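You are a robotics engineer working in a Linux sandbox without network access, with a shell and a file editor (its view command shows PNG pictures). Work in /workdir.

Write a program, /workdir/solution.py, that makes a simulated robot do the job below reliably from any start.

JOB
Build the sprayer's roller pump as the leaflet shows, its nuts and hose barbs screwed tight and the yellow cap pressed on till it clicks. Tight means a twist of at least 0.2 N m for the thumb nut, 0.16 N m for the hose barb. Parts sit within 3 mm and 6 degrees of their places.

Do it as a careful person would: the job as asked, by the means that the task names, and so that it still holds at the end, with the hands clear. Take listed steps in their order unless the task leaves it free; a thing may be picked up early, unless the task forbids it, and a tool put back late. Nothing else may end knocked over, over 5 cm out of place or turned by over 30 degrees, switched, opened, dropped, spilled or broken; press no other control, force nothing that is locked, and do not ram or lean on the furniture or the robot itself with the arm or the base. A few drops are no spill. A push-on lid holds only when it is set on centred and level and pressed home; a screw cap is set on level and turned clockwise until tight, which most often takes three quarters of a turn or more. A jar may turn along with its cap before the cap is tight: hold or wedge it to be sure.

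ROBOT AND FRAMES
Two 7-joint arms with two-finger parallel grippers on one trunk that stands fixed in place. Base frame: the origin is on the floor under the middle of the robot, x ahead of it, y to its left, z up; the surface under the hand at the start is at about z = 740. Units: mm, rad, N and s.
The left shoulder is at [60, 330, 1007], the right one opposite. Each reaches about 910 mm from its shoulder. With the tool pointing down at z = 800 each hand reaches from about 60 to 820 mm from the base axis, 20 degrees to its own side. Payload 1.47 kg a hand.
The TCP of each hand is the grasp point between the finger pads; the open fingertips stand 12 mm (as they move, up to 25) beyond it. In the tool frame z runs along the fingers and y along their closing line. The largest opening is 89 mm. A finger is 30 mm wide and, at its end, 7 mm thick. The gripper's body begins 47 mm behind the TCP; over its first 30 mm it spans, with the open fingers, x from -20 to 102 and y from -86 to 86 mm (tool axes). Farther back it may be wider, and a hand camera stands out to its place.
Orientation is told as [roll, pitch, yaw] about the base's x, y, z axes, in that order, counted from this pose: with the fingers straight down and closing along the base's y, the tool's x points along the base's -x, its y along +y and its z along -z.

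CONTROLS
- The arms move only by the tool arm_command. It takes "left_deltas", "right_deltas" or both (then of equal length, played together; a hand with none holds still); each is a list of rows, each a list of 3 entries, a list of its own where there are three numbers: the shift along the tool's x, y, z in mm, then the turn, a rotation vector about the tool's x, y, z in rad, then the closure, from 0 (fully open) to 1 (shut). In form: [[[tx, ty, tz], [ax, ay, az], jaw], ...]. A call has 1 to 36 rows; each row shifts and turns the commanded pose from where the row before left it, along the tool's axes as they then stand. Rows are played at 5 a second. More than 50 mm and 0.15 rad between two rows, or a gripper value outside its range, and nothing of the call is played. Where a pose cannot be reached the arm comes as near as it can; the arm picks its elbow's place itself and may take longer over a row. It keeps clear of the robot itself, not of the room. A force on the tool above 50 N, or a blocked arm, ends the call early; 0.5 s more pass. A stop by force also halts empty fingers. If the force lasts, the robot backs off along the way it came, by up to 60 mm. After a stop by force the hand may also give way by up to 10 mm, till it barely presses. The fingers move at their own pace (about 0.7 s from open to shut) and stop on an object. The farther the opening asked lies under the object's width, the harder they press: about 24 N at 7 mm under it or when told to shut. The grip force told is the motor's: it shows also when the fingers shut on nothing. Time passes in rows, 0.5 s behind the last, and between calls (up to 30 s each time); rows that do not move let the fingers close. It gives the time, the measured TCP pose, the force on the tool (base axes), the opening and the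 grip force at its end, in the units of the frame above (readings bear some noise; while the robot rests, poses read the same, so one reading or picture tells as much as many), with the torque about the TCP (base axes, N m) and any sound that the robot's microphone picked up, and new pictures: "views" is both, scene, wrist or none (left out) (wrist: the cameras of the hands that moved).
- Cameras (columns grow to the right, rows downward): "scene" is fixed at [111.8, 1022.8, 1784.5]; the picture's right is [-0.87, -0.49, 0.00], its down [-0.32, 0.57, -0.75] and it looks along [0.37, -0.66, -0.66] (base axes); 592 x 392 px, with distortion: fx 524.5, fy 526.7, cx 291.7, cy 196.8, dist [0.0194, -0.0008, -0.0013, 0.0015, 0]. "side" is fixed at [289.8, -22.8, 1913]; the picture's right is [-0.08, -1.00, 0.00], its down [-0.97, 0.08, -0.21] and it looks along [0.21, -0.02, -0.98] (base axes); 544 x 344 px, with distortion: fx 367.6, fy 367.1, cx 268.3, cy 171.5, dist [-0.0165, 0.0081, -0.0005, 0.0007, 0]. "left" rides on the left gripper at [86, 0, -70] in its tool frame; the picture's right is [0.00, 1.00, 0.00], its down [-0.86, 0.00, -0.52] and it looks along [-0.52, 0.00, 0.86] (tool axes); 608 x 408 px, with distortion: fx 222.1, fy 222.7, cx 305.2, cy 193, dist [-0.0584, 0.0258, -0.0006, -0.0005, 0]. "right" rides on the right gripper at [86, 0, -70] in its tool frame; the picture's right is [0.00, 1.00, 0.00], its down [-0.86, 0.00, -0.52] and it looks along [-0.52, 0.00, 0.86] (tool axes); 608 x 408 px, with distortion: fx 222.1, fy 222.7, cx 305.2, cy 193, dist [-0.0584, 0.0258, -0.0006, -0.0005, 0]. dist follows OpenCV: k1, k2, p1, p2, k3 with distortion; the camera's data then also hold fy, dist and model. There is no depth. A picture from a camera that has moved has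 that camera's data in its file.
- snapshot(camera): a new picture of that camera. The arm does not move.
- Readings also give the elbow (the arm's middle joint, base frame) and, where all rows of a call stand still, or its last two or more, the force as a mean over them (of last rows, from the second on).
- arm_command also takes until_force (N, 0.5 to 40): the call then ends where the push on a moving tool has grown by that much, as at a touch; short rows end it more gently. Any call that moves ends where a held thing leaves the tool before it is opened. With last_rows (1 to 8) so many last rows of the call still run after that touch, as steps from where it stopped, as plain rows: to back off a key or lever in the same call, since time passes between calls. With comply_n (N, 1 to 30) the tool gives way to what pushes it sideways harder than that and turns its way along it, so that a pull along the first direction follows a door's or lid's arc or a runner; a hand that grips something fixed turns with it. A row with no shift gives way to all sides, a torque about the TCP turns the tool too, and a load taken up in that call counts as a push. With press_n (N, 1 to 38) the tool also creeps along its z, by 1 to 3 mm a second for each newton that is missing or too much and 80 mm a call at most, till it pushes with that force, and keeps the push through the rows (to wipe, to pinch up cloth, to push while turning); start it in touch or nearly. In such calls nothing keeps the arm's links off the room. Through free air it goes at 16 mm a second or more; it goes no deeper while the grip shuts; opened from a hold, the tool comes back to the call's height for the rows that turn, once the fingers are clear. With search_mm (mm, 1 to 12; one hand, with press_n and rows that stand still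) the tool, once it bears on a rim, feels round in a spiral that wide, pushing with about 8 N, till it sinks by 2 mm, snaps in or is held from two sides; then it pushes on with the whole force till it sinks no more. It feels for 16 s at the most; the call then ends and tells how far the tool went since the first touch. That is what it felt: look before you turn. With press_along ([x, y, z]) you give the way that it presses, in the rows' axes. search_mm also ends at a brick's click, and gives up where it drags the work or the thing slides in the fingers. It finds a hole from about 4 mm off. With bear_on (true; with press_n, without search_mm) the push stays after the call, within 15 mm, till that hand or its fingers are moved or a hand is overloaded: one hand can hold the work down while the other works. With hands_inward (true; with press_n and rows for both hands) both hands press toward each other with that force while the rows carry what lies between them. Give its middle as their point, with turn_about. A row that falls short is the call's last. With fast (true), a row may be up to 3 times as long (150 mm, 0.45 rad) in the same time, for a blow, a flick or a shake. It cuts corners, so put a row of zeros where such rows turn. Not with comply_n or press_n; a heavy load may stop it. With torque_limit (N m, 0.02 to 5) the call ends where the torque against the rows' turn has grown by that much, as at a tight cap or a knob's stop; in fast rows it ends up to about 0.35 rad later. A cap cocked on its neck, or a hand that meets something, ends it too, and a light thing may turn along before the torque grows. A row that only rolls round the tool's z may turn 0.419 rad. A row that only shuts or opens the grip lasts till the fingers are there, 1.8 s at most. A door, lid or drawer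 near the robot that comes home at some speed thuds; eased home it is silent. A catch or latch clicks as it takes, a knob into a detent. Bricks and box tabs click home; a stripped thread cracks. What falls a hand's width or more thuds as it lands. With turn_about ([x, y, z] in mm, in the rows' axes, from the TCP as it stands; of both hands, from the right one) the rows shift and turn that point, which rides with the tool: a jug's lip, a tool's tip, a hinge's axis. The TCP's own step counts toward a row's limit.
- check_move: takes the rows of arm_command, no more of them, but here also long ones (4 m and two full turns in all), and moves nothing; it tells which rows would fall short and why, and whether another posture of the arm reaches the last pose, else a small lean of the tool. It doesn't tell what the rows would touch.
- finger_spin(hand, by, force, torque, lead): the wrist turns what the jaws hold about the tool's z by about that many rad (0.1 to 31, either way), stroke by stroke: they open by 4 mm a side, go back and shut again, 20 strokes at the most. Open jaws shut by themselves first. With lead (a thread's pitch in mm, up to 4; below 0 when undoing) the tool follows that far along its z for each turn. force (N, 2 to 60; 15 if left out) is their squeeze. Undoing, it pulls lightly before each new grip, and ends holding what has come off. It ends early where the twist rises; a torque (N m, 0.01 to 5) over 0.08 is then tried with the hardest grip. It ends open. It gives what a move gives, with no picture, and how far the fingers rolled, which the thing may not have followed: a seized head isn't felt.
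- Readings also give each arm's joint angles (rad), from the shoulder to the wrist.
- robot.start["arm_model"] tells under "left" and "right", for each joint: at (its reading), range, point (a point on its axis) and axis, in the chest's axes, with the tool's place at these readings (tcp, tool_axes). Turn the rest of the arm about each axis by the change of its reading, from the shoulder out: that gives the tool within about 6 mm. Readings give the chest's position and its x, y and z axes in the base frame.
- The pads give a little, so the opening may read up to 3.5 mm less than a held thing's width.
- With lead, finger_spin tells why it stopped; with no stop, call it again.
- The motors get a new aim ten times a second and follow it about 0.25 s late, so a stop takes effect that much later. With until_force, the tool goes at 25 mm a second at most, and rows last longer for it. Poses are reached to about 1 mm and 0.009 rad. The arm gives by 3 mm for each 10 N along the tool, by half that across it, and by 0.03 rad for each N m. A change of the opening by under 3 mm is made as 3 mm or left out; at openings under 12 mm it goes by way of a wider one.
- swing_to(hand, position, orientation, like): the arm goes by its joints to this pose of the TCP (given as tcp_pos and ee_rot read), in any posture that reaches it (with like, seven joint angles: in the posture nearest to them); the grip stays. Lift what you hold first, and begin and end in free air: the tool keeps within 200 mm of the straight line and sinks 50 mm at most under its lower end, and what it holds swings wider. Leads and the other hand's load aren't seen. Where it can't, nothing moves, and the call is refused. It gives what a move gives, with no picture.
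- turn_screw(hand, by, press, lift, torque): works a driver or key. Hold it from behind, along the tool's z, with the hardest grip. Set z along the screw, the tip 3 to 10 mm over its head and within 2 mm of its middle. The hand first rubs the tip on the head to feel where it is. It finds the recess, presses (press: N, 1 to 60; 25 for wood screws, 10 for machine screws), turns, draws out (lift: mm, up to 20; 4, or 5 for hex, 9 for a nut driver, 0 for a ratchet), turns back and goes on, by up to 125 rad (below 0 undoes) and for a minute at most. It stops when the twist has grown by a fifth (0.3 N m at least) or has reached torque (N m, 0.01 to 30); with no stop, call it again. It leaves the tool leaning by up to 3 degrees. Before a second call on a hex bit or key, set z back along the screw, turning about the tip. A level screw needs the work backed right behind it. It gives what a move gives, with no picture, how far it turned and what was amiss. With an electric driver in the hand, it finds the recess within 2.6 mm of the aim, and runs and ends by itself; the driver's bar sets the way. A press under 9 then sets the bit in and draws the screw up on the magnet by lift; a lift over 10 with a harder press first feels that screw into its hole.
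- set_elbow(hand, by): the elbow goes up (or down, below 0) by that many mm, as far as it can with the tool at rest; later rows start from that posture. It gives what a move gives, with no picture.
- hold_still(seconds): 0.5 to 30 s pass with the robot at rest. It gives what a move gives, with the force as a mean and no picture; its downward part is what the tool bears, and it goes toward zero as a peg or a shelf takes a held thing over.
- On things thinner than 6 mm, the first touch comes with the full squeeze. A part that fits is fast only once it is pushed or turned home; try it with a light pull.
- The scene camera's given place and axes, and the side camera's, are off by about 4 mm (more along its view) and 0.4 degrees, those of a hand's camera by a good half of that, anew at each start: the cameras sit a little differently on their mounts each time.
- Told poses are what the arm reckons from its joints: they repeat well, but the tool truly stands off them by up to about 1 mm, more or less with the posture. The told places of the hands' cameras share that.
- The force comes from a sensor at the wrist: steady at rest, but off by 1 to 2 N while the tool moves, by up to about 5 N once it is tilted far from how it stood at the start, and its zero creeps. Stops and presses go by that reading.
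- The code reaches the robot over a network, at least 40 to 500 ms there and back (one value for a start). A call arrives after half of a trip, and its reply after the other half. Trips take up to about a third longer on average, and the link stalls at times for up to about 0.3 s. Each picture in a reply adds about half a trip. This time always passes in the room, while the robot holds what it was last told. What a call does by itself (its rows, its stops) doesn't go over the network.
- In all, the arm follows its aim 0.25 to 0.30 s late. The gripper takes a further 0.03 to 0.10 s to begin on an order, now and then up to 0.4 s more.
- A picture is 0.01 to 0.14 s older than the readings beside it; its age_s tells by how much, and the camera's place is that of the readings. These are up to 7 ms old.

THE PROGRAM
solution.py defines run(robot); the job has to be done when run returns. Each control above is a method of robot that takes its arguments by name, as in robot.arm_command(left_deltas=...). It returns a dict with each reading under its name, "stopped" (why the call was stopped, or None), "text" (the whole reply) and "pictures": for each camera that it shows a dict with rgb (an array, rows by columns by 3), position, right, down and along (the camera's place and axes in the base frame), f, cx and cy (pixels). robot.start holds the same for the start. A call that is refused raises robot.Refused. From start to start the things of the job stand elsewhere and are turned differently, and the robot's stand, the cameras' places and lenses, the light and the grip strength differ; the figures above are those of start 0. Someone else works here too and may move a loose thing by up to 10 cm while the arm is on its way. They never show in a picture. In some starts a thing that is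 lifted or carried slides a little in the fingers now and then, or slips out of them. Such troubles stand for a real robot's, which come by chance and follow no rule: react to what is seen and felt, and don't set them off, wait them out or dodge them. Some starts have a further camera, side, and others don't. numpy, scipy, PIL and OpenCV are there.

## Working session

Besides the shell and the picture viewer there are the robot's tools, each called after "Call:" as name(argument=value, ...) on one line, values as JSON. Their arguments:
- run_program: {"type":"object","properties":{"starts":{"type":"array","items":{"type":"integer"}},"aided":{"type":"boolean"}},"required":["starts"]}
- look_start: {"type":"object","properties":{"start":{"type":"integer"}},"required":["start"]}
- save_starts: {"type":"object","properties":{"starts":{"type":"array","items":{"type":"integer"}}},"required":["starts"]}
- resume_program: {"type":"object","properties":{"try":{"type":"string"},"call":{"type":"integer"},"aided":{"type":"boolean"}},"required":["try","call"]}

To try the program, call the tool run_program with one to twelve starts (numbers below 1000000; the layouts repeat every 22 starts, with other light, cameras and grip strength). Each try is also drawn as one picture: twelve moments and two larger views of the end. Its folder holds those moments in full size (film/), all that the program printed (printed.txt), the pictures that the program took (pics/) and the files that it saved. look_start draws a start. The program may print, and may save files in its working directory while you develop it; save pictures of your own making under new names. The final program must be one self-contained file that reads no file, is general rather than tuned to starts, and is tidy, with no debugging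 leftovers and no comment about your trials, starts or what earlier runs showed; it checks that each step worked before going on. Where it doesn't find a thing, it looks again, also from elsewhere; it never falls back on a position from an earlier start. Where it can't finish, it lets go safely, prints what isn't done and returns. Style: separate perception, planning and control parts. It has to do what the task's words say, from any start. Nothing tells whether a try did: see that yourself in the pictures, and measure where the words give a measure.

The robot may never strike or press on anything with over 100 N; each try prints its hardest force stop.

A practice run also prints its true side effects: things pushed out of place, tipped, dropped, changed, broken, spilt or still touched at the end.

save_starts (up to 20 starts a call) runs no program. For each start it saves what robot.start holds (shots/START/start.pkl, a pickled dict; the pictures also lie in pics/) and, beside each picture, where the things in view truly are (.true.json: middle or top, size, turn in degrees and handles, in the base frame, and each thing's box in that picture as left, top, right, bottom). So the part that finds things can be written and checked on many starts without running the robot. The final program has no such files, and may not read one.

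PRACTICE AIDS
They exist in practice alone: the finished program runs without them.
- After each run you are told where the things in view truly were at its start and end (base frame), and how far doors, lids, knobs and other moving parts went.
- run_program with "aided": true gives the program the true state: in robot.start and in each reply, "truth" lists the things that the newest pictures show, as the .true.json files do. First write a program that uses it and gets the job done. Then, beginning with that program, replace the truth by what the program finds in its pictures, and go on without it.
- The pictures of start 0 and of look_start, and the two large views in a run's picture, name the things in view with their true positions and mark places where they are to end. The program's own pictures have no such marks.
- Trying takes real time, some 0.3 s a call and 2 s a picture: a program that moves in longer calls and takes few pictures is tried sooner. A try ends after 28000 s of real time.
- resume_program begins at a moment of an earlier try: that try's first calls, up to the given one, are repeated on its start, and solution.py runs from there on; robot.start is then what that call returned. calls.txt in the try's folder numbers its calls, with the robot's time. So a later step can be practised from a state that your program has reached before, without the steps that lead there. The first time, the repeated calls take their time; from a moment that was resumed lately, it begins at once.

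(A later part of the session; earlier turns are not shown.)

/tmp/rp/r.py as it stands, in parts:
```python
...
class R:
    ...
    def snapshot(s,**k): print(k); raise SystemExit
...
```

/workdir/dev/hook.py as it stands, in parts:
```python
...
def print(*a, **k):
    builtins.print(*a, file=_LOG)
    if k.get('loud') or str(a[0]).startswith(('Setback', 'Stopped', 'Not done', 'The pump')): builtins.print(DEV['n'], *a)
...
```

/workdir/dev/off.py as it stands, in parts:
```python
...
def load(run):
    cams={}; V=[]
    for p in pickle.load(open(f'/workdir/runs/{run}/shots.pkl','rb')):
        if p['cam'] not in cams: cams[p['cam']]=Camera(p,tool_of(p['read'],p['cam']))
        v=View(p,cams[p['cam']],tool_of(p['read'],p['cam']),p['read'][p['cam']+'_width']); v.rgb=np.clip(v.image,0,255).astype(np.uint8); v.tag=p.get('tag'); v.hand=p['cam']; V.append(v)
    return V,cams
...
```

```bash
cd /workdir && sed -n 44,200p runs/053_start369/calls.txt | tr '\n' ';' | cut -c1-4500; echo; ls runs/053_start369/pics | tr '\n' ' '; ls runs/053_start369/film
```

```text
44 97.2 s swing_to;45 98.5 s arm_command;46 98.5 s snapshot;47 99.7 s arm_command;48 102.3 s arm_command;49 103.6 s arm_command;50 105.0 s arm_command;51 106.8 s arm_command;52 108.1 s swing_to;53 109.2 s arm_command;54 109.3 s snapshot;55 110.8 s arm_command;56 111.0 s snapshot;57 112.3 s arm_command;58 116.8 s arm_command;59 118.2 s arm_command;60 120.1 s arm_command;61 120.2 s snapshot;62 121.4 s arm_command;63 122.5 s arm_command;64 124.7 s arm_command;65 126.3 s arm_command;66 129.6 s swing_to;67 130.8 s arm_command;68 132.1 s arm_command;69 132.2 s snapshot;70 133.6 s arm_command;71 135.4 s arm_command;72 137.2 s arm_command;73 138.4 s arm_command;74 140.7 s arm_command;75 141.8 s swing_to;76 142.9 s arm_command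;77 143.9 s arm_command;78 146.2 s arm_command;79 148.8 s swing_to;80 150.1 s arm_command;81 150.2 s snapshot;82 152.4 s swing_to;83 152.5 s snapshot;84 155.0 s swing_to;85 155.1 s snapshot;86 156.8 s swing_to;87 156.9 s snapshot;88 158.4 s swing_to;89 158.5 s snapshot;90 161.1 s swing_to;91 161.2 s snapshot;92 166.3 s swing_to;93 166.5 s snapshot;94 169.2 s swing_to;95 169.3 s snapshot;96 172.1 s swing_to;97 172.2 s snapshot;98 174.9 s swing_to;99 175.0 s snapshot;100 180.4 s swing_to;101 186.0 s swing_to;102 186.1 s snapshot;103 188.7 s swing_to;104 188.8 s snapshot;105 191.3 s swing_to;106 191.4 s snapshot;107 193.2 s swing_to;108 193.3 s snapshot;109 195.3 s swing_to;110 195.4 s snapshot;111 198.4 s swing_to;112 198.5 s snapshot;113 200.6 s swing_to;114 200.7 s snapshot;115 203.4 s swing_to;116 203.5 s snapshot;117 206.2 s swing_to;118 206.4 s snapshot;119 209.1 s swing_to;120 209.2 s snapshot;121 240.4 s swing_to;122 241.9 s arm_command;123 242.0 s snapshot;124 243.4 s arm_command;125 245.2 s arm_command;126 246.3 s arm_command;127 247.8 s arm_command;128 250.0 s arm_command;129 252.8 s swing_to;130 254.1 s arm_command;131 254.2 s snapshot;132 255.7 s arm_command;133 255.8 s snapshot;134 257.0 s arm_command;135 260.5 s arm_command;136 262.0 s arm_command;137 263.5 s arm_command;138 263.6 s snapshot;139 264.7 s arm_command;140 265.8 s arm_command;141 268.0 s arm_command;142 269.5 s arm_command;143 272.2 s arm_command;144 274.9 s swing_to;145 276.3 s arm_command;146 277.6 s arm_command;147 277.8 s snapshot;148 279.2 s arm_command;149 281.1 s arm_command;150 282.9 s arm_command;151 284.3 s arm_command;152 285.7 s arm_command;153 289.0 s swing_to;154 289.1 s snapshot;155 290.6 s arm_command;156 290.7 s snapshot;157 292.1 s arm_command;158 295.5 s arm_command;159 297.0 s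 arm_command;160 299.2 s arm_command;161 299.4 s snapshot;162 300.5 s arm_command;163 301.6 s arm_command;164 303.9 s arm_command;165 305.4 s arm_command;166 307.8 s arm_command;167 309.9 s swing_to;168 311.1 s arm_command;169 312.4 s arm_command;170 312.5 s snapshot;171 313.9 s arm_command;172 315.7 s arm_command;173 317.5 s arm_command;174 319.2 s arm_command;175 320.8 s arm_command;176 322.8 s swing_to;177 322.9 s snapshot;178 324.5 s arm_command;179 324.6 s snapshot;180 325.9 s arm_command;181 329.4 s arm_command;182 330.9 s arm_command;183 332.4 s arm_command;184 332.5 s snapshot;185 333.9 s arm_command;186 334.9 s arm_command;187 337.2 s arm_command;188 338.6 s arm_command;189 341.1 s arm_command;190 343.1 s swing_to;191 345.1 s arm_command;192 346.4 s arm_command;193 346.5 s snapshot;194 347.9 s arm_command;195 349.8 s arm_command;196 351.4 s arm_command;197 353.0 s arm_command;198 355.1 s arm_command;199 356.5 s swing_to;200 357.8 s arm_command;

000_left.json 000_left.png 000_right.json 000_right.png 000_scene.json 000_scene.png 000_side.json 000_side.png 004_right.json 004_right.png 006_right.json 006_right.png 008_right.json 008_right.png 011_right.json 011_right.png 013_right.json 013_right.png 015_right.json 015_right.png 018_right.json 018_right.png 020_right.json 020_right.png 023_right.json 023_right.png 025_right.json 025_right.png 031_left.json 031_left.png 033_left.json 033_left.png 035_left.json 035_left.png 038_left.json 038_left.png 040_left.json 040_left.png 042_left.json 042_left.png 045_left.json 045_left.png 047_left.json 047_left.png 050_left.json 050_left.png 052_left.json 052_left.png 056_left.json 056_left.png 066_left.json 066_left.png 068_left.json 068_left.png 074_left.json 074_left.png 084_left.json 084_left.png 098_left.json 098_left.png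 1001_left.json 1001_left.png 100_left.json 100_left.png 102_left.json 102_left.png 1037_left.json 1037_left.png 1044_left.json 1044_left.png 1052_left.json 1052_left.png 1054_left.json 1054_left.png 1059_left.json 1059_left.png 105_left.json 105_left.png 107_left.json 107_left.png 109_left.json 109_left.png 112_left.json 112_left.png 114_left.json 114_left.png 116_left.json 116_left.png 118_left.json 118_left.png 122_right.json 122_right.png 124_right.json 124_right.png 127_right.json 127_right.png 129_right.json 129_right.png 131_right.json 131_right.png 133_right.json 133_right.png 135_right.json 135_right.png 138_right.json 138_right.png 140_right.json 140_right.png 142_right.json 142_right.png 146_right.json 146_right.png 155_right.json 155_right.png 157_right.json 157_right.png 162_right.json 162_right.png 172_right.json 172_right.png 180_right.json 180_right.png 182_right.json 182_right.png 188_right.json 188_right.png 197_right.json 197_right.png 205_right.json 205_right.png 207_right.json 207_right.png 213_right.json 213_right.png 222_right.json 222_right.png 231_right.json 231_right.png 233_right.json 233_right.png 238_right.json 238_right.png 248_right.json 248_right.png 255_right.json 255_right.png 257_right.json 257_right.png 263_right.json 263_right.png 275_left.json 275_left.png 289_left.json 289_left.png 297_left.json 297_left.png 299_left.json 299_left.png 305_left.json 305_left.png 315_right.json 315_right.png 332_left.json 332_left.png 340_left.json 340_left.png 342_left.json 342_left.png 347_left.json 347_left.png 358_right.json 358_right.png 367_right.json 367_right.png 369_right.json 369_right.png 372_right.json 372_right.png 374_right.json 374_right.png 376_right.json 376_right.png 378_right.json 378_right.png 380_right.json 380_right.png 382_right.json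 382_right.png 384_right.json 384_right.png 386_right.json 386_right.png 391_left.json 391_left.png 394_left.json 394_left.png 396_left.json 396_left.png 398_left.json 398_left.png 400_left.json 400_left.png 402_left.json 402_left.png 404_left.json 404_left.png 406_left.json 406_left.png 408_left.json 408_left.png 410_left.json 410_left.png 416_right.json 416_right.png 433_left.json 433_left.png 440_left.json 440_left.png 442_left.json 442_left.png 447_left.json 447_left.png 457_left.json 457_left.png 459_left.json 459_left.png 461_left.json 461_left.png 463_left.json 463_left.png 472_left.json 472_left.png 475_left.json 475_left.png 477_left.json 477_left.png 479_left.json 479_left.png 482_left.json 482_left.png 493_left.json 493_left.png 495_left.json 495_left.png 497_left.json 497_left.png 499_left.json 499_left.png 501_left.json 501_left.png 503_left.json 503_left.png 506_left.json 506_left.png 508_left.json 508_left.png 510_left.json 510_left.png 512_left.json 512_left.png 517_right.json 517_right.png 519_right.json 519_right.png 521_right.json 521_right.png 523_right.json 523_right.png 525_right.json 525_right.png 527_right.json 527_right.png 529_right.json 529_right.png 531_right.json 531_right.png 533_right.json 533_right.png 536_right.json 536_right.png 541_left.json 541_left.png 548_left.json 548_left.png 550_left.json 550_left.png 556_left.json 556_left.png 565_left.json 565_left.png 573_left.json 573_left.png 575_left.json 575_left.png 623_left.json 623_left.png 631_left.json 631_left.png 639_left.json 639_left.png 641_left.json 641_left.png 691_left.json 691_left.png 700_right.json 700_right.png 707_right.json 707_right.png 709_right.json 709_right.png 762_right.json 762_right.png 773_left.json 773_left.png 787_left.json 787_left.png 794_left.json 794_left.png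 796_left.json 796_left.png 849_left.json 849_left.png 857_left.json 857_left.png 864_left.json 864_left.png 866_left.json 866_left.png 871_left.json 871_left.png 880_left.json 880_left.png 887_left.json 887_left.png 889_left.json 889_left.png 894_left.json 894_left.png 906_right.json 906_right.png 921_right.json 921_right.png 928_right.json 928_right.png 930_right.json 930_right.png 964_right.json 964_right.png 974_left.json 974_left.png 990_left.json 990_left.png 999_left.json 999_left.png 00_0s.png
01_41s.png
02_125s.png
03_180s.png
04_283s.png
05_437s.png
06_599s.png
07_938s.png
08_1101s.png
09_1292s.png
10_1592s.png
11_1793s.png
```

View /workdir/runs/053_start369/film.png

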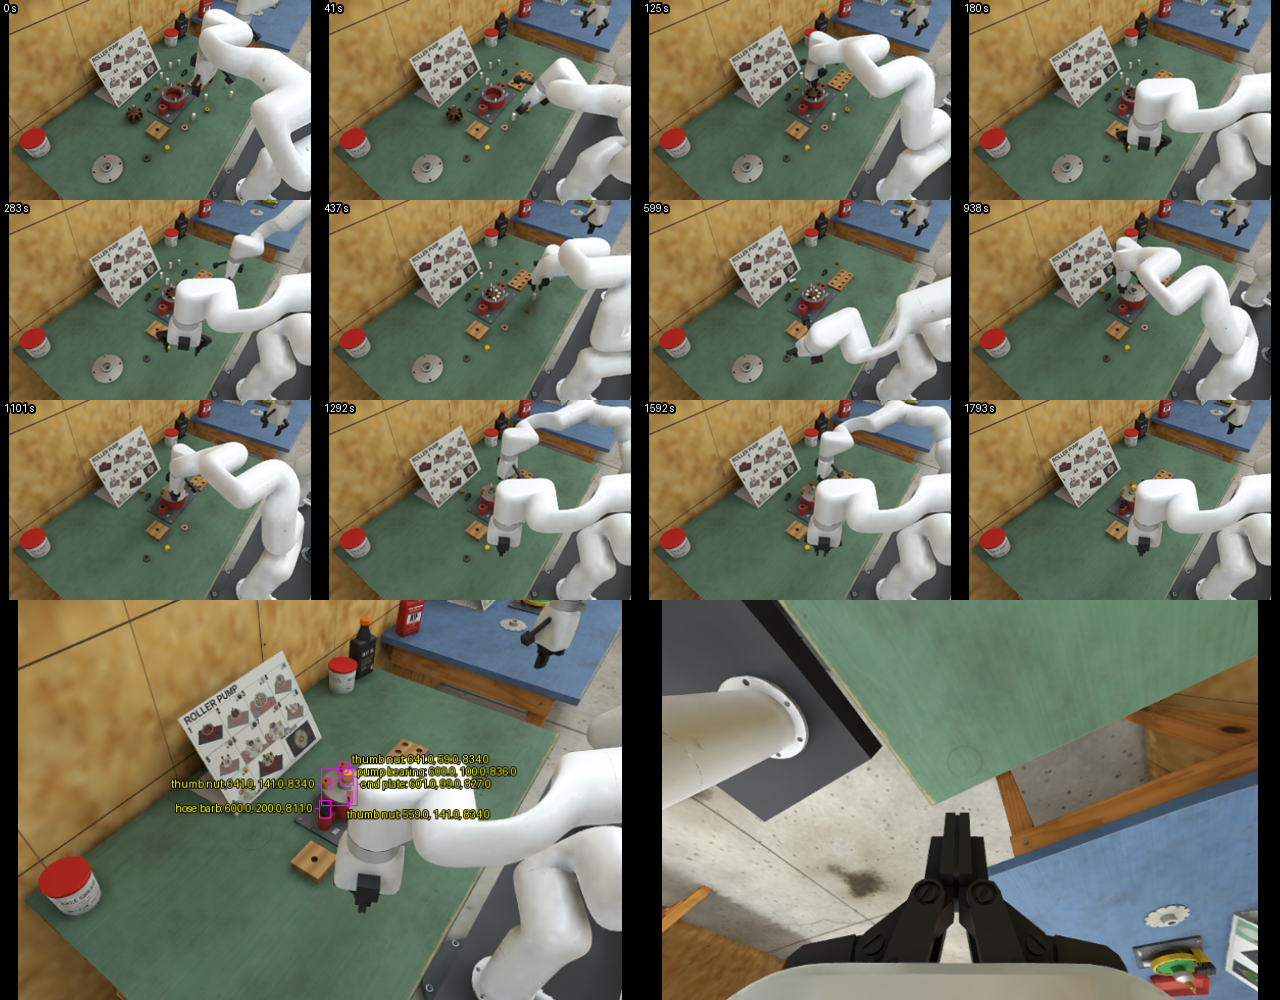

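```bash
cd /workdir && ls src dev; grep -n "^class \|^def " solution.py
```

```text
dev:
against.py
base0.py
build.sh
calib.py
collect.py
cover.py
diag.py
drops.py
ed.py
hook.py
kin0.py
light.py
m_grip.py
m_parts.py
m_parts2.py
m_pump.py
maps.py
mk.sh
moved.py
off.py
perch.py
plain.py
run1.py
see.py
sh.py
sum.sh
surv.py
t_map.py
t_plan.py
t_world.py
truth.py
vis0.py
worlds
x1.py
x10.py
x11.py
x12.py
x13.py
x14.py
x15.py
x2.py
x3.py
x4.py
x5.py
x6.py
x7.py
x8.py
x9.py

src:
00_head.py
10_geom.py
12_parts.py
14_kinds.py
20_view.py
25_world.py
30_plan.py
40_control.py
45_hands.py
50_job.py
28:def norm(v):
32:def unit(v):
37:def wrap(angle, period=2 * np.pi):
41:def turn(vector):
45:def turn_of(rotation):
49:def turn_onto(a, b):
57:def heading(angle):
61:def azimuth(v):
65:def frame(position=(0, 0, 0), rotation=None):
73:def inverse(pose):
77:def apply(pose, points):
81:def shifted(pose, shift):
85:def turned(pose, vector, about=None):
91:def offset(start, end):
96:def tilt_of(pose):
100:def ring(radius, z, count, centre=(0, 0), phase=0.0):
106:def circle_edge(radius, z, centre=(0, 0)):
112:def line_edge(a, b):
119:def extruded(flat, z, z0, z1):
125:def between_planes(starts, ways, normals, offsets):
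133:def within_circle(starts, ways, centre, radius):
142:class Tube:
193:class Prism:
219:def box(x0, x1, y0, y1, z0, z1):
223:class SlottedDrum(Tube):
259:class Shape:
318:def fingertip(width):
329:def gripper(width):
342:def gripper_skin(width):
356:class Kinematics:
434:class Kind:
518:class Thing:
597:class Camera:
615:class View:
698:def in_the_way(thing, others, eye):
712:def outline(thing, view, others):
723:def edge_equations(thing, view, points, tangents, span):
737:def resting_spread(thing, place=6.0, height=0.4):
751:def fit(things, spread, views, others=(), spans=(5, 3.5, 2.5, 1.5, 1.5), camera=None):
791:def colour_share(colour, points, views, others=()):
801:def likeness(spots, poses, views, others=()):
811:def wrong_ends(thing, views):
824:def missing_shields(bearing, views):
834:def examine(thing, views, others, place=6.0):
843:def bright_disc(centre, radius, view, others):
855:def best_views(point, views, others, count=5):
862:def blobs(colour, view, reach, explained=None):
885:def levels_under(point, fixtures):
894:def guess_rest(kind, rotations, level, view, pixel, views):
910:def overlap(thing, others):
916:def apart(thing, others):
920:def borne(thing, others):
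927:def anywhere(point):
931:def recognise(kinds, view, pixel, views, others):
952:def detect(kinds, views, known, trust=anywhere, enough=1):
986:def perched_pose(kind, pump, views, others, random):
1003:def find_perched(kind, places, pump, views, others):
1025:class Bench:
1067:class World:
1183:class Grip:
1198:class Thread:
1208:class Seat:
1259:class Grasp:
1279:class Plan:
1294:def tool_pose(position, facing, lean=0.0):
1299:def upright(tool, position):
1304:def nearest_to(points, thing, within):
1309:def room(tool, opening, obstacles, load=None, balls=None, enough=25.0):
1322:def room_from_above(tool, opening, obstacles, balls):
1331:def crowding(least_room):
1335:def side_grasp(thing, facing, lean, aside=0.0):
1357:def neat_grasps(thing):
1372:def rough_grasp(thing, tool, share):
1399:def awkward_grasps(thing):
1416:def set_down(thing, grasp, righted):
1438:class Planner:
1696:class Setback(Exception):
1700:class Refusal(Setback):
1704:class Rig:
1723:class Arm:
1879:class Hold:
1900:class Hands:
2038:def find_pump(rig):
2051:class Builder:
2339:def run(robot):
```

```bash
cd /workdir && python - <<'E'
import cv2,numpy as np,json
d='runs/053_start369/pics/'
T=[]
for n in ['074_left','084_left','098_left','100_left']:
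    im=cv2.imread(d+n+'.png'); j=json.load(open(d+n+'.json')); print(n,j.get('position'),j.get('along'))
    cv2.putText(im,n,(5,22),0,0.8,(0,255,255),2);T.append(im)
cv2.imwrite('/tmp/a.png',np.vstack([np.hstack(T[:2]),np.hstack(T[2:])]))
E
sed -n 1696,2352p solution.py
```

```text
074_left [681.6, 77.6, 989.1] [-0.5022, 0.1287, -0.8552]
084_left [519.1, 90.9, 925.8] [-0.4477, 0.2577, -0.8562]
098_left [419.4, 231.5, 1058.6] [-0.1133, -0.0921, -0.9893]
100_left [418.9, 512.7, 1058.2] [-0.1089, -0.0955, -0.9894]
class Setback(Exception):
    """A step did not work; the job may go on with another try."""


class Refusal(Setback):
    """The robot did not take a call, and nothing has moved."""


class Rig:
    """The robot, its two arms and its latest readings."""

    def __init__(self, robot):
        self.robot, self.reading, self.sounds = robot, robot.start, []
        chest = frame(robot.start['chest position'], np.transpose(robot.start['chest axes']))
        self.arms = {hand: Arm(self, hand, Kinematics(robot.start['arm_model'][hand], chest))
                     for hand in SIDES}

    def call(self, control, **arguments):
        try:
            reply = getattr(self.robot, control)(**arguments)
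        except self.robot.Refused as refusal:
            raise Refusal(f'{control} was refused: {refusal}') from None
        self.reading = {**self.reading, **reply}
        self.sounds += [reply['heard']] if reply.get('heard') else []
        return reply


class Arm:
    """An arm with its gripper and camera. aim is the commanded pose, from which the next rows count."""

    def __init__(self, rig, hand, kinematics):
        self.rig, self.hand, self.kinematics = rig, hand, kinematics
        self.camera = Camera(rig.reading['pictures'][hand], self.tool)
        self.aim, self.opening = self.tool, WIDEST

    def read(self, name):
        return np.array(self.rig.reading[f'{self.hand}_{name}'])

    @property
    def tool(self):
        return frame(self.read('tcp_pos'), Rotation.from_euler('xyz', self.read('ee_rot')).as_matrix() @ TOOL_DOWN)

    @property
    def width(self):
        return float(self.read('width'))

    @property
    def tip_height(self):
        return self.tool[2, 3] - fingertip(self.width)

    def view(self, reply):
        return View(reply['pictures'][self.hand], self.camera, self.tool, self.width)

    def look(self):
        return self.view(self.rig.call('snapshot', camera=self.hand))

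    def play(self, steps, **options):
        """Plays shifts and turns that are given in base axes. Returns the reply."""
        rows, aim = [], self.aim
        for shift, spin in steps:
            rows.append([(shift @ aim[:3, :3]).tolist(), (spin @ aim[:3, :3]).tolist(), 1 - self.opening / WIDEST])
            aim = shifted(turned(aim, spin), shift)
        reply = self.rig.call('arm_command', **{f'{self.hand}_deltas': rows}, **options)
        if reply['stopped']:
            aim = self.tool
        elif 'press_n' in options:
            aim = shifted(self.tool, -GIVE * options['press_n'] * Z)
        self.aim = aim
        return reply

    def correct_aim(self):
        """In free air the tool stands at its aim, but for a little scatter."""
        shift, spin = offset(self.aim, self.tool)
        share = 1.0 if norm(shift) > 1.4 or norm(spin) > 0.02 else 0.2
        self.aim = shifted(turned(self.aim, share * spin), share * shift)

    def head_for(self, goal, step, **options):
        """Moves the tool along a straight line. Returns the reply."""
        shift, spin = offset(self.aim, goal)
        count = int(np.clip(np.ceil(max(norm(shift) / step, norm(spin) / 0.12)), 1, 35))
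        return self.play([(shift / count, spin / count)] * count + [STILL], **options)

    def check_arrival(self, goal, reply):
        if reply['stopped'] or norm(goal[:3, 3] - self.tool[:3, 3]) > 8:
            raise Setback(f"the {self.hand} arm did not get there: {reply['stopped'] or 'it fell short'}")

    def move(self, goal, step=25.0):
        reply = self.head_for(goal, step)
        self.correct_aim()
        self.check_arrival(goal, reply)

    def rise(self, height, step=15.0):
        """Goes straight up by that much, or as far as the arm reaches."""
        goals = [shifted(self.tool, part * Z) for part in np.linspace(height, min(height, 10), 9)]
        fine = self.kinematics.solve(goals)[1]
        self.move(goals[int(fine.argmax()) if fine.any() else -1], step)

    def swing(self, goal, posture=None, halvings=2):
        """Goes to a pose by the joints.

        It goes by halves if the robot finds no way, and on a wide arc, where the robot might choose a way of its own.
        """
        posture = self.kinematics.solve(goal)[0][0] if posture is None else posture
        halfway = (self.read('joint angles') + posture) / 2
        middle = self.kinematics.forward(halfway[None])[0][0]
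        if not halvings or norm((middle - (self.tool + goal) / 2)[:3, 3]) < 100:
            try:
                return self.swing_directly(goal, posture)
            except Refusal:
                if not halvings:
                    raise
        self.swing(middle, halfway, halvings - 1)
        return self.swing(goal, posture, halvings - 1)

    def swing_directly(self, goal, posture):
        orientation = Rotation.from_matrix(goal[:3, :3] @ TOOL_DOWN).as_euler('xyz')
        reply = self.rig.call('swing_to', hand=self.hand, position=goal[:3, 3].tolist(),
                              orientation=orientation.tolist(), like=posture.tolist())
        if reply['stopped']:
            self.play([STILL] * 2)
        self.aim = self.tool if reply['stopped'] else goal
        self.check_arrival(goal, reply)

    def feel(self, goal, force=4.0, step=4.0):
        """Moves toward the goal until the tool touches something. Returns how far short of the goal it stopped."""
        way = unit(goal[:3, 3] - self.tool[:3, 3])
        self.head_for(goal, step, until_force=force)
        return float(way @ (goal[:3, 3] - self.tool[:3, 3]))

    def bear_down(self, steps, force, **options):
        """Plays steps while the tool creeps straight down until it pushes with the force."""
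        return self.play(steps, press_n=force, press_along=(-Z @ self.aim[:3, :3]).tolist(), **options)

    def press(self, distance, force):
        """Presses down, giving way sideways, for as long as it takes to go that far and bear on."""
        self.bear_down([STILL] * min(36, int(max(distance, 0) / CREEP) + 5), force, comply_n=1.5)

    def feel_round(self, force):
        """Seeks the hole on whose rim the held part bears."""
        self.bear_down([STILL] * 2, force, search_mm=4)

    def wiggle(self, force):
        """Turns a little to and fro while pressing on."""
        self.bear_down([(np.zeros(3), way * 0.015 * Z) for way in [1] * 4 + [-1] * 8 + [1] * 4], force, comply_n=1.5)

    def rake(self, drag, force):
        """Presses down and drags slowly sideways."""
        self.bear_down([STILL] * 6 + [(drag / 24, np.zeros(3))] * 24 + [STILL] * 3, force)

    def wring(self, drag, force):
        """Presses down, drags sideways, and twists to and fro there."""
        twists = [(np.zeros(3), way * 0.08 * Z) for way in (1, 1, -1, -1, -1, -1, 1, 1)]
        self.bear_down([STILL] * 6, force)
        self.bear_down([(drag / 3, np.zeros(3))] * 3 + twists * 4, force)

    def open_to(self, opening):
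        self.opening = float(np.clip(opening, 0, WIDEST))
        self.play([STILL])

    def grip(self, width):
        self.open_to(width - SQUEEZE)

    def holds(self, width):
        return -4.5 < self.width - width < 2

    def roll(self, angle, step=0.41, lead=0.0, **options):
        """Turns the tool about its z, clockwise if above 0, and follows a thread. Returns the reply."""
        count = int(np.clip(np.ceil(abs(angle) / step), 1, 36))
        spin = self.aim[:3, 2] * angle / count
        return self.play([(spin * lead / (2 * np.pi), spin)] * count, **options)

    def wrist_room(self, way):
        """How far the wrist lets the tool turn clockwise (way 1) or anticlockwise (way -1)."""
        sense = np.sign(self.kinematics.axes[6] @ self.kinematics.tool[:3, 2])
        return WRIST_END - way * sense * self.read('joint angles')[6]

    @property
    def twist(self):
        """The torque with which the tool turns something clockwise."""
        return float(-self.read('wrist_torque') @ self.tool[:3, 2])


@dataclass
class Hold:
    """A part in the fingers: its pose in the tool frame, its width between them, and where the tool took it."""
    thing: Thing
    in_tool: np.ndarray
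    width: float
    taken_at: np.ndarray

    def follow(self, tool):
        self.thing.pose = tool @ self.in_tool
        return self.thing

    def tool_for(self, pose):
        return pose @ inverse(self.in_tool)

    def seen(self, view, others, across, along, pitch):
        """The part as a view shows it, given how far it may have slid and tipped; and the share of edges borne out."""
        thing, axes = Thing(self.thing.kind, view.tool @ self.in_tool), block_diag(*[view.tool[:3, :3]] * 2)
        spread = axes @ np.diag([across, 0.3, along, 0.005, pitch, 0.03]) ** 2 @ axes.T
        return thing, fit([thing], spread, [view], others)


class Hands:
    """Moves the arms about the bench, one at work and the other parked, and takes and leaves parts."""

    def __init__(self, rig, world, planner):
        self.rig, self.world, self.planner = rig, world, planner
        self.arm, self.hold = rig.arms['left'], None

    def park(self):
        side = SIDES[self.arm.hand]
        self.travel(tool_pose([330, side * 480, 1020], np.pi + side * (np.pi / 2 + 0.5)))

    def use(self, hand):
        if self.arm.hand != hand:
            self.park()
            self.arm = self.rig.arms[hand]
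        return self.arm

    def travel(self, goal):
        """Takes the tool to a pose, or as near as it reaches, over everything in between."""
        arm = self.arm
        goal = arm.kinematics.within_reach(goal)
        load = apply(self.hold.in_tool, self.hold.thing.kind.shape.corners) if self.hold else None
        first, *poses = self.planner.way(arm.hand, arm.tool, arm.read('joint angles'), goal, arm.width, load)
        if norm(first[:3, 3] - arm.tool[:3, 3]) > 1:
            arm.move(first)
        for pose in poses:
            arm.swing(pose)
        if norm(goal[:3, 3] - arm.tool[:3, 3]) > 2:
            arm.move(goal)
        self.check_grip()

    def check_grip(self):
        if self.hold and not self.arm.holds(self.hold.width):
            raise Setback(f'the {self.hold.thing.kind.name} has left the fingers')

    def check_hold(self, view):
        """Corrects the held part's place in the fingers from a view. It may have slid or, if heavy, tipped a little."""
        hold = self.hold
        self.check_grip()
        thing, edges = hold.seen(view, self.world.things, 3.0, 5.0, 0.1)
        middle = apply(hold.in_tool, thing.kind.shape.middle)
        shift, sight = apply(inverse(view.tool), thing.middle) - middle, middle - CAMERA_IN_TOOL
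        slide = shift[2] - shift[0] * sight[2] / sight[0]
        pitch = offset(hold.in_tool, inverse(view.tool) @ thing.pose)[1][1]
        if thing.kind.shape.reach > 50 and abs(pitch) > 0.025 and edges > 0.5:
            hold.in_tool = inverse(view.tool) @ thing.pose
        elif edges < 0.35 or abs(pitch) > 0.2 or abs(slide) > max(4.0, GRIPS[thing.kind].depth / 2):
            raise Setback(f'the {thing.kind.name} has shifted in the fingers')
        elif slide > 2:
            hold.in_tool = shifted(hold.in_tool, slide * Z)
        hold.in_tool = inverse(view.tool) @ hold.seen(view, self.world.things, 1.0, 0.2, 0.005)[0].pose

    def pick(self, plan):
        """Takes a part up. Returns False, without touching it, if it turns out to rest otherwise than planned for."""
        arm, thing, grasp = self.use(plan.hand), plan.thing, plan.grasp
        from_middle, hover = grasp.tool[:3, 3] - thing.middle, shifted(grasp.tool, 60 * grasp.way_up)
        self.travel(self.planner.lookout(arm.hand, thing, hover))
        arm.open_to(grasp.opening)
        facing = thing.axis
        if not self.world.confirm(thing, [arm.look()]):
            self.world.loose.remove(thing)
            raise Setback(f'the {thing.kind.name} is not where it was')
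        if abs(facing[2] - thing.axis[2]) > 0.2 or facing @ thing.axis < 0:
            return False
        swivel = turn_onto(facing, thing.axis) if abs(facing[2]) < 0.95 else np.eye(3)
        goal = frame(thing.middle + swivel @ from_middle, swivel @ grasp.tool[:3, :3])
        if norm(offset(arm.tool, hover)[1]) > 0.1 or arm.tool[2, 3] > hover[2, 3] + 10:
            self.travel(shifted(goal, 60 * grasp.way_up))
        tips = apply(goal, gripper_skin(round(grasp.opening))[0])[:, 2].min()
        arm.move(shifted(goal, (thing.corners[:, 2].max() + 8 - tips) * grasp.way_up))
        if arm.feel(goal, step=5) > 2:
            self.world.loose.remove(thing)
            raise Setback(f'the fingers touched something by the {thing.kind.name}')
        arm.grip(grasp.width)
        self.world.loose.remove(thing)
        if not grasp.width - 4.5 < arm.width < grasp.span + 2:
            arm.open_to(grasp.opening)
            raise Setback(f'the fingers missed the {thing.kind.name}')
        closing = arm.tool[:3, 1]
        centred = shifted(thing.pose, closing * (closing @ (arm.tool[:3, 3] - thing.middle)))
        self.hold = Hold(thing, inverse(arm.tool) @ centred, grasp.width if grasp.neat else arm.width + 1, arm.tool)
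        arm.rise(30, 10)
        self.check_grip()
        return True

    def set_down(self, release):
        """Sets the held part on the table, with the tool at release or where the part touches before."""
        arm, hold = self.arm, self.hold
        self.travel(shifted(release, 55 * Z))
        short = arm.feel(shifted(release, -3 * Z), 3, 2.5)
        self.check_grip()
        if short > 18:
            raise Setback(f'something is in the way of the {hold.thing.kind.name}')
        self.let_go(6)
        hold.thing.rest_at(release @ hold.in_tool)
        self.world.loose.append(hold.thing)
        arm.rise(50)

    def let_go(self, gap):
        self.arm.open_to(self.hold.width + 2 * gap)
        self.hold = None

    def withdraw(self, put_back):
        """After a setback: goes up out of whatever the tool is in; what it still holds is set down, or put back."""
        arm = self.arm
        if self.hold and not arm.holds(self.hold.width):
            self.let_go(3.5)
        if not self.hold and arm.width > arm.opening + 4:
            arm.open_to(arm.width + 7)
        if arm.tip_height < TABLE + SHAFT_TOP:
            arm.rise(55, 8)
        if self.hold:
            grasp = Grasp(arm.tool, self.hold.width, self.hold.width)
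            plan = None if put_back else self.planner.put_away(arm.hand, self.hold.follow(arm.tool), grasp)
            if plan:
                self.planner.shun(plan)
            self.set_down(plan.release if plan else self.hold.taken_at)

    def stand_clear(self):
        """Sets down what is still held right where it is, and parks."""
        arm = self.arm
        if self.hold:
            arm.feel(shifted(arm.tool, (TABLE - arm.tip_height) * Z))
            self.let_go(6)
            arm.rise(60)
        self.park()


# ======================================================================================================================
# The job
# ======================================================================================================================

SURVEY = ((-220, 100), (-220, 380), (-50, 380), (110, 350), (110, 90), (-50, 130))
SURVEY_TURNS = (0.0, 0.7, -0.7)
PUSH = 8.0
MOVES_PER_PART = 16


def find_pump(rig):
    """Finds the pump body in the first pictures, or else from other places high over the bench."""
    views = [arm.view(rig.robot.start) for arm in rig.arms.values()]
    lookouts = itertools.product((0.0, 0.8, -0.8), rig.arms.values())
    while not (found := [thing for score, thing in detect([PUMP], views, []) if score > DOUBTFUL]):
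        facing, arm = next(lookouts, (None, None))
        if not arm:
            raise Setback('the pump body is not to be found')
        arm.swing(tool_pose([450, SIDES[arm.hand] * 250, 1080], facing, 0.5))
        views.append(arm.look())
    return found[0]


class Builder:
    """Builds the pump seat by seat, and looks and plans anew after each move."""

    def __init__(self, rig, pump):
        self.rig, self.world = rig, World(pump)
        self.planner = Planner(self.world, {hand: arm.kinematics for hand, arm in rig.arms.items()})
        self.hands = Hands(rig, self.world, self.planner)
        self.open_seats = list(SEATS)
        self.surveys, self.map_stale, self.rollers_settled = 0, True, False

    def look_from(self, poses):
        views = []
        for pose in poses:
            self.hands.travel(pose)
            if self.hands.arm.opening < WIDEST:
                self.hands.arm.open_to(WIDEST)
            views.append(self.hands.arm.look())
        return views

    def look_at_pump(self):
        """Close views of the pump from four sides."""
        base = self.world.pump.pose[:3, 3]
        bearing = azimuth(base - self.hands.arm.kinematics.shoulder)
        return self.look_from(tool_pose(base + 160 * Z, bearing + (quarter + 2.5) * np.pi / 2) for quarter in range(4))

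    def look_round(self, arm):
        """Views of the arm's half of the bench, from other sides each time, and of the pump.

        The first views of the pump also tell how the camera sits on its mount.
        """
        pump, side = self.world.pump, SIDES[arm.hand]
        facing = side * SURVEY_TURNS[self.surveys % len(SURVEY_TURNS)]
        wide = self.look_from(tool_pose(pump.pose[:3, 3] + [x, side * y, 220], facing, 0.4) for x, y in SURVEY)
        close = self.look_at_pump()
        if not self.surveys:
            self.world.calibrate(close)
            for view in wide:
                view.remount()
        return wide + close

    def survey(self):
        """Maps the bench anew, and seeks further if a part for the next seats is lacking."""
        order = sorted(self.rig.arms, key=lambda hand: hand != self.hands.arm.hand, reverse=not self.surveys)
        views = [view for hand in order for view in self.look_round(self.hands.use(hand))]
        self.world.map_bench(views)
        self.surveys, self.map_stale = self.surveys + 1, False
        if self.world.lacking(self.open_seats[0].kind):
            self.seek(self.open_seats[0].kind, views)

    def seek(self, kind, views):
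        """Looks for a lacking part: on top of the pump, then in its seats, then closely at what might be one."""
        world = self.world
        seats = [seat for seat in self.open_seats if seat.kind is kind]
        places = [seat.pose(world, height) for seat in seats for height in (seat.release, seat.entry)]
        while world.lacking(kind) and world.add_perched(kind, places, views):
            pass
        for seat in [] if world.perched(kind) else seats:
            if world.lacking(kind) and seat.rim and self.shows_in_seat(seat, views) > 0.75:
                self.adopt(seat)
        for thing in [thing for thing in world.doubtful if thing.kind is kind][:3]:
            if world.lacking(kind):
                views.append(self.look_closely(thing))
                world.add_found([kind], views, world.loose)

    def adopt(self, seat):
        """Presses a part home that has fallen into its seat."""
        above = seat.pose(self.world, SHAFT_TOP + 50)[:3, 3]
        arm = self.hands.use(self.planner.nearest_hand(above))
        self.hands.travel(tool_pose(above, azimuth(above - arm.kinematics.shoulder)))
        arm.open_to(seat.press_opening)
        self.press_home(seat, seat.pose(self.world))

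    def look_closely(self, thing):
        arm = self.hands.use(self.planner.nearest_hand(thing.middle))
        self.hands.travel(self.planner.lookout(arm.hand, thing))
        return arm.look()

    def shows_in_seat(self, seat, views):
        """From 0 if the views show the seat empty to 1 if they show the part sunk into it."""
        thing = Thing(seat.kind, seat.pose(self.world))
        close = best_views(apply(thing.pose, (seat.kind.height + 2) * Z), views, [self.world.rotor], 3) or views
        return self.world.end_face_share(thing, close)

    def mark_seated(self, seat, pose):
        self.world.seated.append(Thing(seat.kind, pose))
        self.open_seats.remove(seat)

    def advance(self):
        """Makes one move toward filling the next seats."""
        world, kind = self.world, self.open_seats[0].kind
        things = world.perched(kind) or [thing for thing in world.loose if thing.kind is kind]
        if kind is PLATE and not self.rollers_settled:
            self.settle_rollers()
            return
        if not things or self.map_stale:
            self.survey()
            return
        plan = self.planner.plan(things, [seat for seat in self.open_seats if seat.kind is kind], self.hands.arm.hand)
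        if not plan and world.perched(kind):
            self.rake_out(things[0])
            return
        if not plan:
            raise Setback(f'there is no way to fetch the {kind.name}')
        spin = azimuth(plan.goal[:3, 0]) - azimuth(world.pump.pose[:3, 0])
        try:
            if not self.hands.pick(plan):
                return
            if plan.seat:
                self.insert(plan.seat, spin)
            else:
                self.hands.set_down(plan.release)
        except Setback:
            self.planner.shun(plan)
            raise

    def rake_out(self, thing):
        """Drags a part that has fallen among the studs to the pump's edge, where the fingers have room for it."""
        hand, tool, drag = self.planner.rake(thing)
        arm = self.hands.use(hand)
        self.hands.travel(shifted(tool, 30 * Z))
        arm.open_to(0)
        arm.feel(shifted(tool, (FACE - SHAFT_TOP) * Z), 3)
        arm.rake(drag, 5)
        arm.rise(60)
        self.map_stale = True

    def insert(self, seat, spin):
        """Brings the held part into its seat, turned by spin against the pump, and makes it fast."""
        hands, world = self.hands, self.world
        arm, hold = hands.arm, hands.hold

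        def tool_at(height):
            return hold.tool_for(turned(seat.pose(world, height), Z * spin))

        def short():
            return arm.tool[2, 3] - tool_at(seat.release)[2, 3]

        hands.travel(tool_at(seat.entry + 45))
        for height in (8, 3):
            view = arm.look()
            hands.check_hold(view)
            if world.locate_pump([view], [hold.follow(arm.tool)]) < 0.25:
                raise Setback('the pump does not show where it should')
            arm.move(tool_at(seat.entry + height))
        arm.press(short(), PUSH)
        for coax in (arm.feel_round, arm.wiggle):
            if short() > 2.5:
                coax(PUSH)
                arm.press(short(), PUSH)
        hands.check_grip()
        if short() > 2.5:
            raise Setback(f'the {seat.kind.name} does not go in')
        if seat.kind in THREADS:
            self.screw_in(seat, tool_at(seat.height)[2, 3])
        hands.let_go(3.5)
        self.press_home(seat, turned(seat.pose(world), Z * spin))

    def screw_in(self, seat, bottom):
        """Turns the held part stroke by stroke until it is tight; the tool is at the bottom height by then."""
        arm, thread = self.hands.arm, THREADS[seat.kind]
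        place = np.append(seat.pose(self.world)[:2, 3], arm.tool[2, 3])
        strokes = int((place[2] - bottom + 3) * 2 * np.pi / thread.lead / WRIST_END / 1.8) + 4
        for stroke in range(strokes):
            room_before = arm.wrist_room(1)
            step = 0.41 if place[2] - bottom > 2 + thread.lead else 0.16
            stopped = arm.roll(room_before, step, thread.lead * (stroke > 0), torque_limit=0.1)['stopped']
            place[2] = max(bottom, place[2] - (room_before - arm.wrist_room(1)) * thread.lead / (2 * np.pi))
            zero = self.grip_anew(place, 1)
            if stopped and self.tighten(thread, zero):
                if place[2] - bottom < 3.5:
                    return
                break
        for _ in range(stroke + 2):
            self.grip_anew(place, -1)
            arm.roll(-arm.wrist_room(-1), lead=thread.lead)
            place[2] = arm.tool[2, 3]
        raise Setback(f'the {seat.kind.name} does not screw in as it should')

    def grip_anew(self, place, way):
        """Lets go, winds the wrist back for a stroke one way, and grips again. Returns the twist read when open."""
        arm, width = self.hands.arm, self.hands.hold.width
        arm.open_to(width + 7)
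        arm.move(upright(arm.aim, place))
        arm.roll(-way * arm.wrist_room(-way))
        zero = arm.twist
        arm.grip(width)
        self.hands.check_grip()
        return zero

    def tighten(self, thread, zero):
        """Turns on in small steps until the twist is well over what is asked. Returns whether it got tight."""
        arm, most = self.hands.arm, 0.0
        for _ in range(14):
            arm.roll(0.06)
            most = max(most, arm.twist - zero)
            if most > thread.tight + 0.05:
                break
        return most > thread.tight + 0.01

    def press_home(self, seat, pose):
        """Checks a part that was let go in its seat: by sight if it sinks in, and by pressing on its top."""
        arm, world = self.hands.arm, self.world
        arm.rise(world.pump.pose[2, 3] + seat.top + 30 - arm.tip_height)
        view = arm.look()
        if seat.rim and self.shows_in_seat(seat, [view]) < 0.35:
            raise Setback(f'the {seat.kind.name} does not show in its seat')
        arm.open_to(seat.press_opening)
        level = world.pump.pose[2, 3] + seat.top
        arm.move(upright(arm.aim, np.append(pose[:2, 3], level + fingertip(arm.width) + 10)))
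        arm.press(12, PUSH)
        clicked = seat.kind is not CAP or (arm.tip_height > level - 3 and self.press_till_click())
        if arm.tip_height > level + 3:
            arm.wiggle(2 * PUSH)
            arm.press(0, PUSH)
        excess = arm.tip_height - level
        arm.rise(30)
        if excess < -3:
            raise Setback(f'the {seat.kind.name} is not in its seat')
        if excess > 3 or not clicked:
            raise Setback(f'the {seat.kind.name} is not home')
        self.mark_seated(seat, pose)
        if seat.kind in (ROTOR, PLATE):
            world.locate_pump([view])

    def press_till_click(self):
        """Presses ever harder on what the fingers bear on, and eases off. Returns whether it clicked."""
        arm = self.hands.arm

        def clicked():
            return any(word in sound for sound in self.rig.sounds for word in ('snap', 'click'))

        for force in (18, 28, 38):
            if not clicked():
                arm.press(0, force)
        for _ in range(3):
            if not clicked():
                arm.head_for(shifted(arm.aim, -2.5 * Z), 2.5)
        arm.press(0, 2)
        return clicked()

    def settle_rollers(self):
        """Checks the rollers before the plate covers them, and walks those back that bounced outward in their slots."""
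        world, hands = self.world, self.hands
        for _ in range(4):
            views = self.look_at_pump()
            world.locate_rollers(views)
            for seat in [seat for seat in SEATS if seat.kind is ROLLER and self.shows_in_seat(seat, views) < 0.35]:
                place = seat.pose(world)[:3, 3]
                world.seated.remove(min(world.seated, key=lambda thing: norm(thing.pose[:3, 3] - place)))
                self.open_seats.insert(0, seat)
                raise Setback('a slot is empty')
            inward = {thing: (world.rotor.middle - thing.middle) * [1, 1, 0] for thing in world.seated}
            strays = [thing for thing in inward if norm(inward[thing]) > SLOT_RADIUS + 2.4]
            if not strays:
                break
            for roller in strays:
                hand, tool = self.planner.roller_push(roller)
                arm = hands.use(hand)
                hands.travel(shifted(tool, 65 * Z))
                arm.open_to(0)
                arm.move(shifted(tool, 4 * Z))
                arm.wring(3 * unit(inward[roller]), 10)
                arm.rise(65)
        self.rollers_settled = True

    def build(self):
        """Works on until every seat is filled, or until many moves in a row have filled none."""
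        moves, left = 0, len(self.open_seats)
        while self.open_seats and moves < MOVES_PER_PART:
            self.rig.sounds.clear()
            try:
                self.advance()
            except (Setback, *FAILED_FITS) as setback:
                print(f'Setback: {setback}.')
                self.recover()
            moves, left = (moves + 1 if left == len(self.open_seats) else 0), len(self.open_seats)

    def recover(self):
        self.map_stale = True
        for attempt in range(5):
            try:
                self.hands.withdraw(put_back=attempt > 2)
                return
            except Setback as setback:
                print(f'Setback: {setback}.')
        raise Setback('the hand cannot be got clear')


def run(robot):
    rig, open_seats = Rig(robot), SEATS
    try:
        builder = Builder(rig, find_pump(rig))
        open_seats = builder.open_seats
        try:
            builder.build()
        finally:
            builder.hands.stand_clear()
    except Setback as setback:
        print(f'Stopped: {setback}.')
    if open_seats:
        print('Not done:', ', '.join(f'{seat.kind.name} {seat.index + 1}' for seat in open_seats))
    else:
```

View /tmp/a.png

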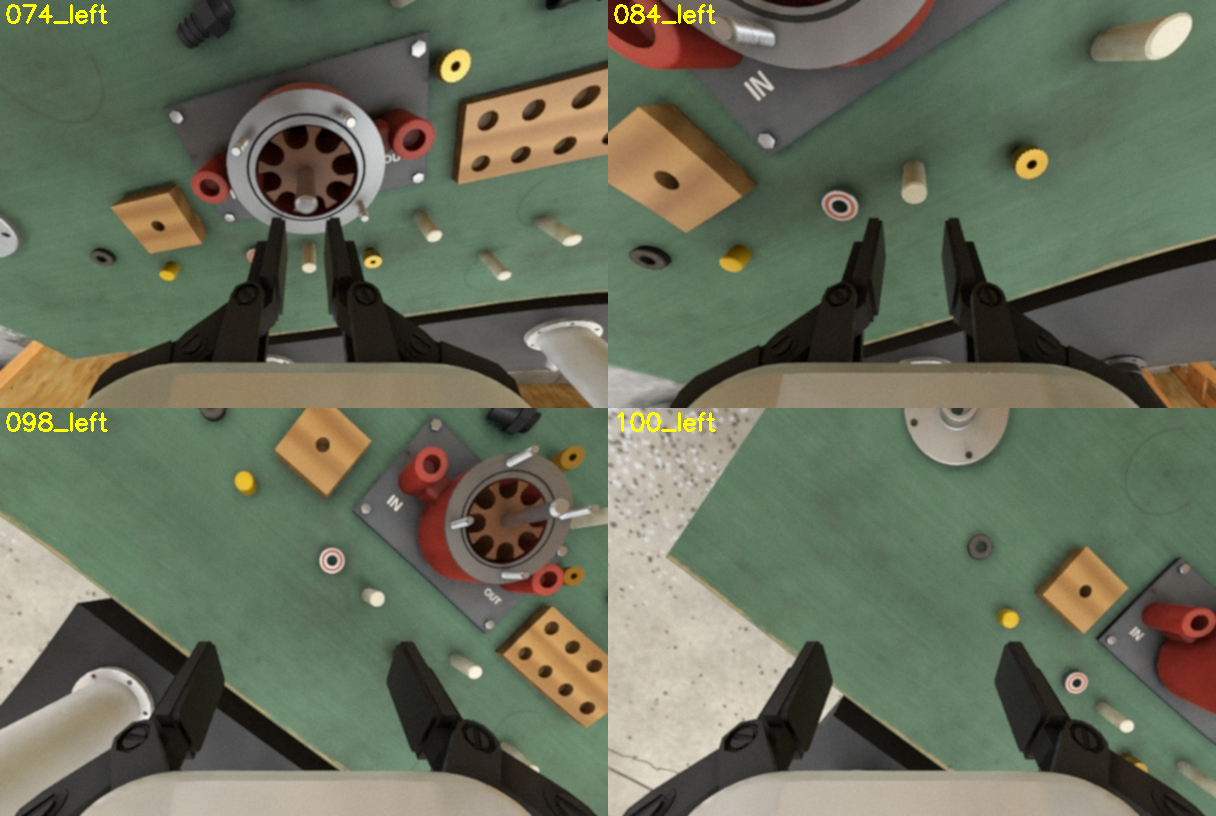

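```bash
cd /workdir && cat > solution.py <<'E'
def run(robot):
    print(robot.start['text'])
    r = robot.snapshot(camera='left')
    r = robot.snapshot(camera='scene')
E
```

```text
(no output)
```

Call:
resume_program(try="053_start369", call=73)

```text
start 369: the program ran to its end; ended at 139 s after 2 calls; force stops 1, the hardest at 50 N; side effects: pump roller is still touched; picture: runs/054_start369/film.png
truly, at the start (base frame, mm): slotted rotor middle [695.0, 317.0, 795.0], turned -76.0 degrees; pump roller middle [446.0, 134.0, 762.0], turned 107.0 degrees; pump roller middle [462.0, -31.0, 762.0], turned -174.0 degrees; pump roller middle [774.0, -34.0, 762.0], turned -93.0 degrees; pump roller middle [356.0, -136.0, 762.0], turned 97.0 degrees; pump roller middle [410.0, -205.0, 762.0], turned 82.0 degrees; pump roller middle [786.0, -154.0, 762.0], turned -22.0 degrees; pump roller middle [712.0, -13.0, 762.0], turned -99.0 degrees; pump roller middle [757.0, -211.0, 762.0], turned 47.0 degrees; end plate middle [612.0, 602.0, 752.0], turned 102.0 degrees; shaft seal middle [503.0, 462.0, 744.0], turned -52.0 degrees; pump bearing middle [451.0, 213.0, 745.0], turned -127.0 degrees; thumb nut middle [412.0, 45.0, 751.0], turned 35.0 degrees; thumb nut middle [661.0, -290.0, 751.0], turned 160.0 degrees; thumb nut middle [738.0, 67.0, 751.0], turned 157.0 degrees; thumb nut middle [647.0, -51.0, 751.0], turned -179.0 degrees
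truly, at the end (base frame, mm): slotted rotor middle [601.0, 100.0, 808.0], turned -90.0 degrees; pump roller middle [447.0, 135.0, 763.0], turned 116.0 degrees; pump roller middle [462.0, -31.0, 762.0], turned -174.0 degrees; pump roller middle [774.0, -34.0, 762.0], turned -93.0 degrees; pump roller middle [356.0, -136.0, 762.0], turned 97.0 degrees; pump roller middle [410.0, -205.0, 762.0], turned 82.0 degrees; pump roller middle [786.0, -154.0, 762.0], turned -22.0 degrees; pump roller middle [712.0, -13.0, 762.0], turned -99.0 degrees; pump roller middle [757.0, -211.0, 762.0], turned 47.0 degrees; end plate middle [612.0, 602.0, 752.0], turned 102.0 degrees; shaft seal middle [503.0, 462.0, 744.0], turned -52.0 degrees; pump bearing middle [451.0, 213.0, 745.0], turned -127.0 degrees; thumb nut middle [412.0, 45.0, 751.0], turned 35.0 degrees; thumb nut middle [661.0, -290.0, 751.0], turned 160.0 degrees; thumb nut middle [738.0, 67.0, 751.0], turned 157.0 degrees; thumb nut middle [647.0, -51.0, 751.0], turned -179.0 degrees
t: 138.4
left_tcp_pos: [444.5, 134.4, 806.4]
left_ee_rot: [0.002, 0.002, 2.62]
left_contact_force: [0.0, 0.0, -0.5]
left_wrist_torque: [0.0, 0.01, 0.01]
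left_width: 18.9
left_grasp_force: 0.1
left_joint angles: [0.401, 0.147, 0.068, 2.384, -0.014, 0.609, -0.042]
left_elbow: [146.0, 289.9, 1289.1]
right_tcp_pos: [330.7, -478.8, 1020.3]
right_ee_rot: [0.0, 0.0, -2.071]
right_contact_force: [-0.1, 0.6, 0.4]
right_wrist_torque: [-0.08, -0.01, -0.01]
right_width: 88.9
right_grasp_force: 0.1
right_joint angles: [-0.496, -0.585, -0.005, 2.416, -0.003, 1.311, -1.569]
right_elbow: [-44.0, -273.9, 1280.1]
left joints allow a turn about the tool's z of: [3.142, -3.142]
chest position: [-0.1, -0.1, 1006.9]
chest axes: [[1.0, 0.0, 0.0], [0.0, 1.0, 0.0], [0.0, 0.0, 1.0]]
stops so far: 1, the hardest at 50 N
stopped in row 4 (left hand): the force on the tool passed its limit at 50 N (the readings are from after the stop); the commanded pose is now the measured one
```

```bash
cd /workdir && ls runs/054_start369/pics && python - <<'E'
import cv2,glob,numpy as np
f=sorted(glob.glob('runs/054_start369/pics/*left.png'))[-1]
im=cv2.imread(f)[150:330,210:400]
cv2.imwrite('/tmp/a.png',cv2.resize(im,None,fx=4,fy=4,interpolation=cv2.INTER_CUBIC))
E
```

```text
090_left.json
090_left.png
091_scene.json
091_scene.png
```

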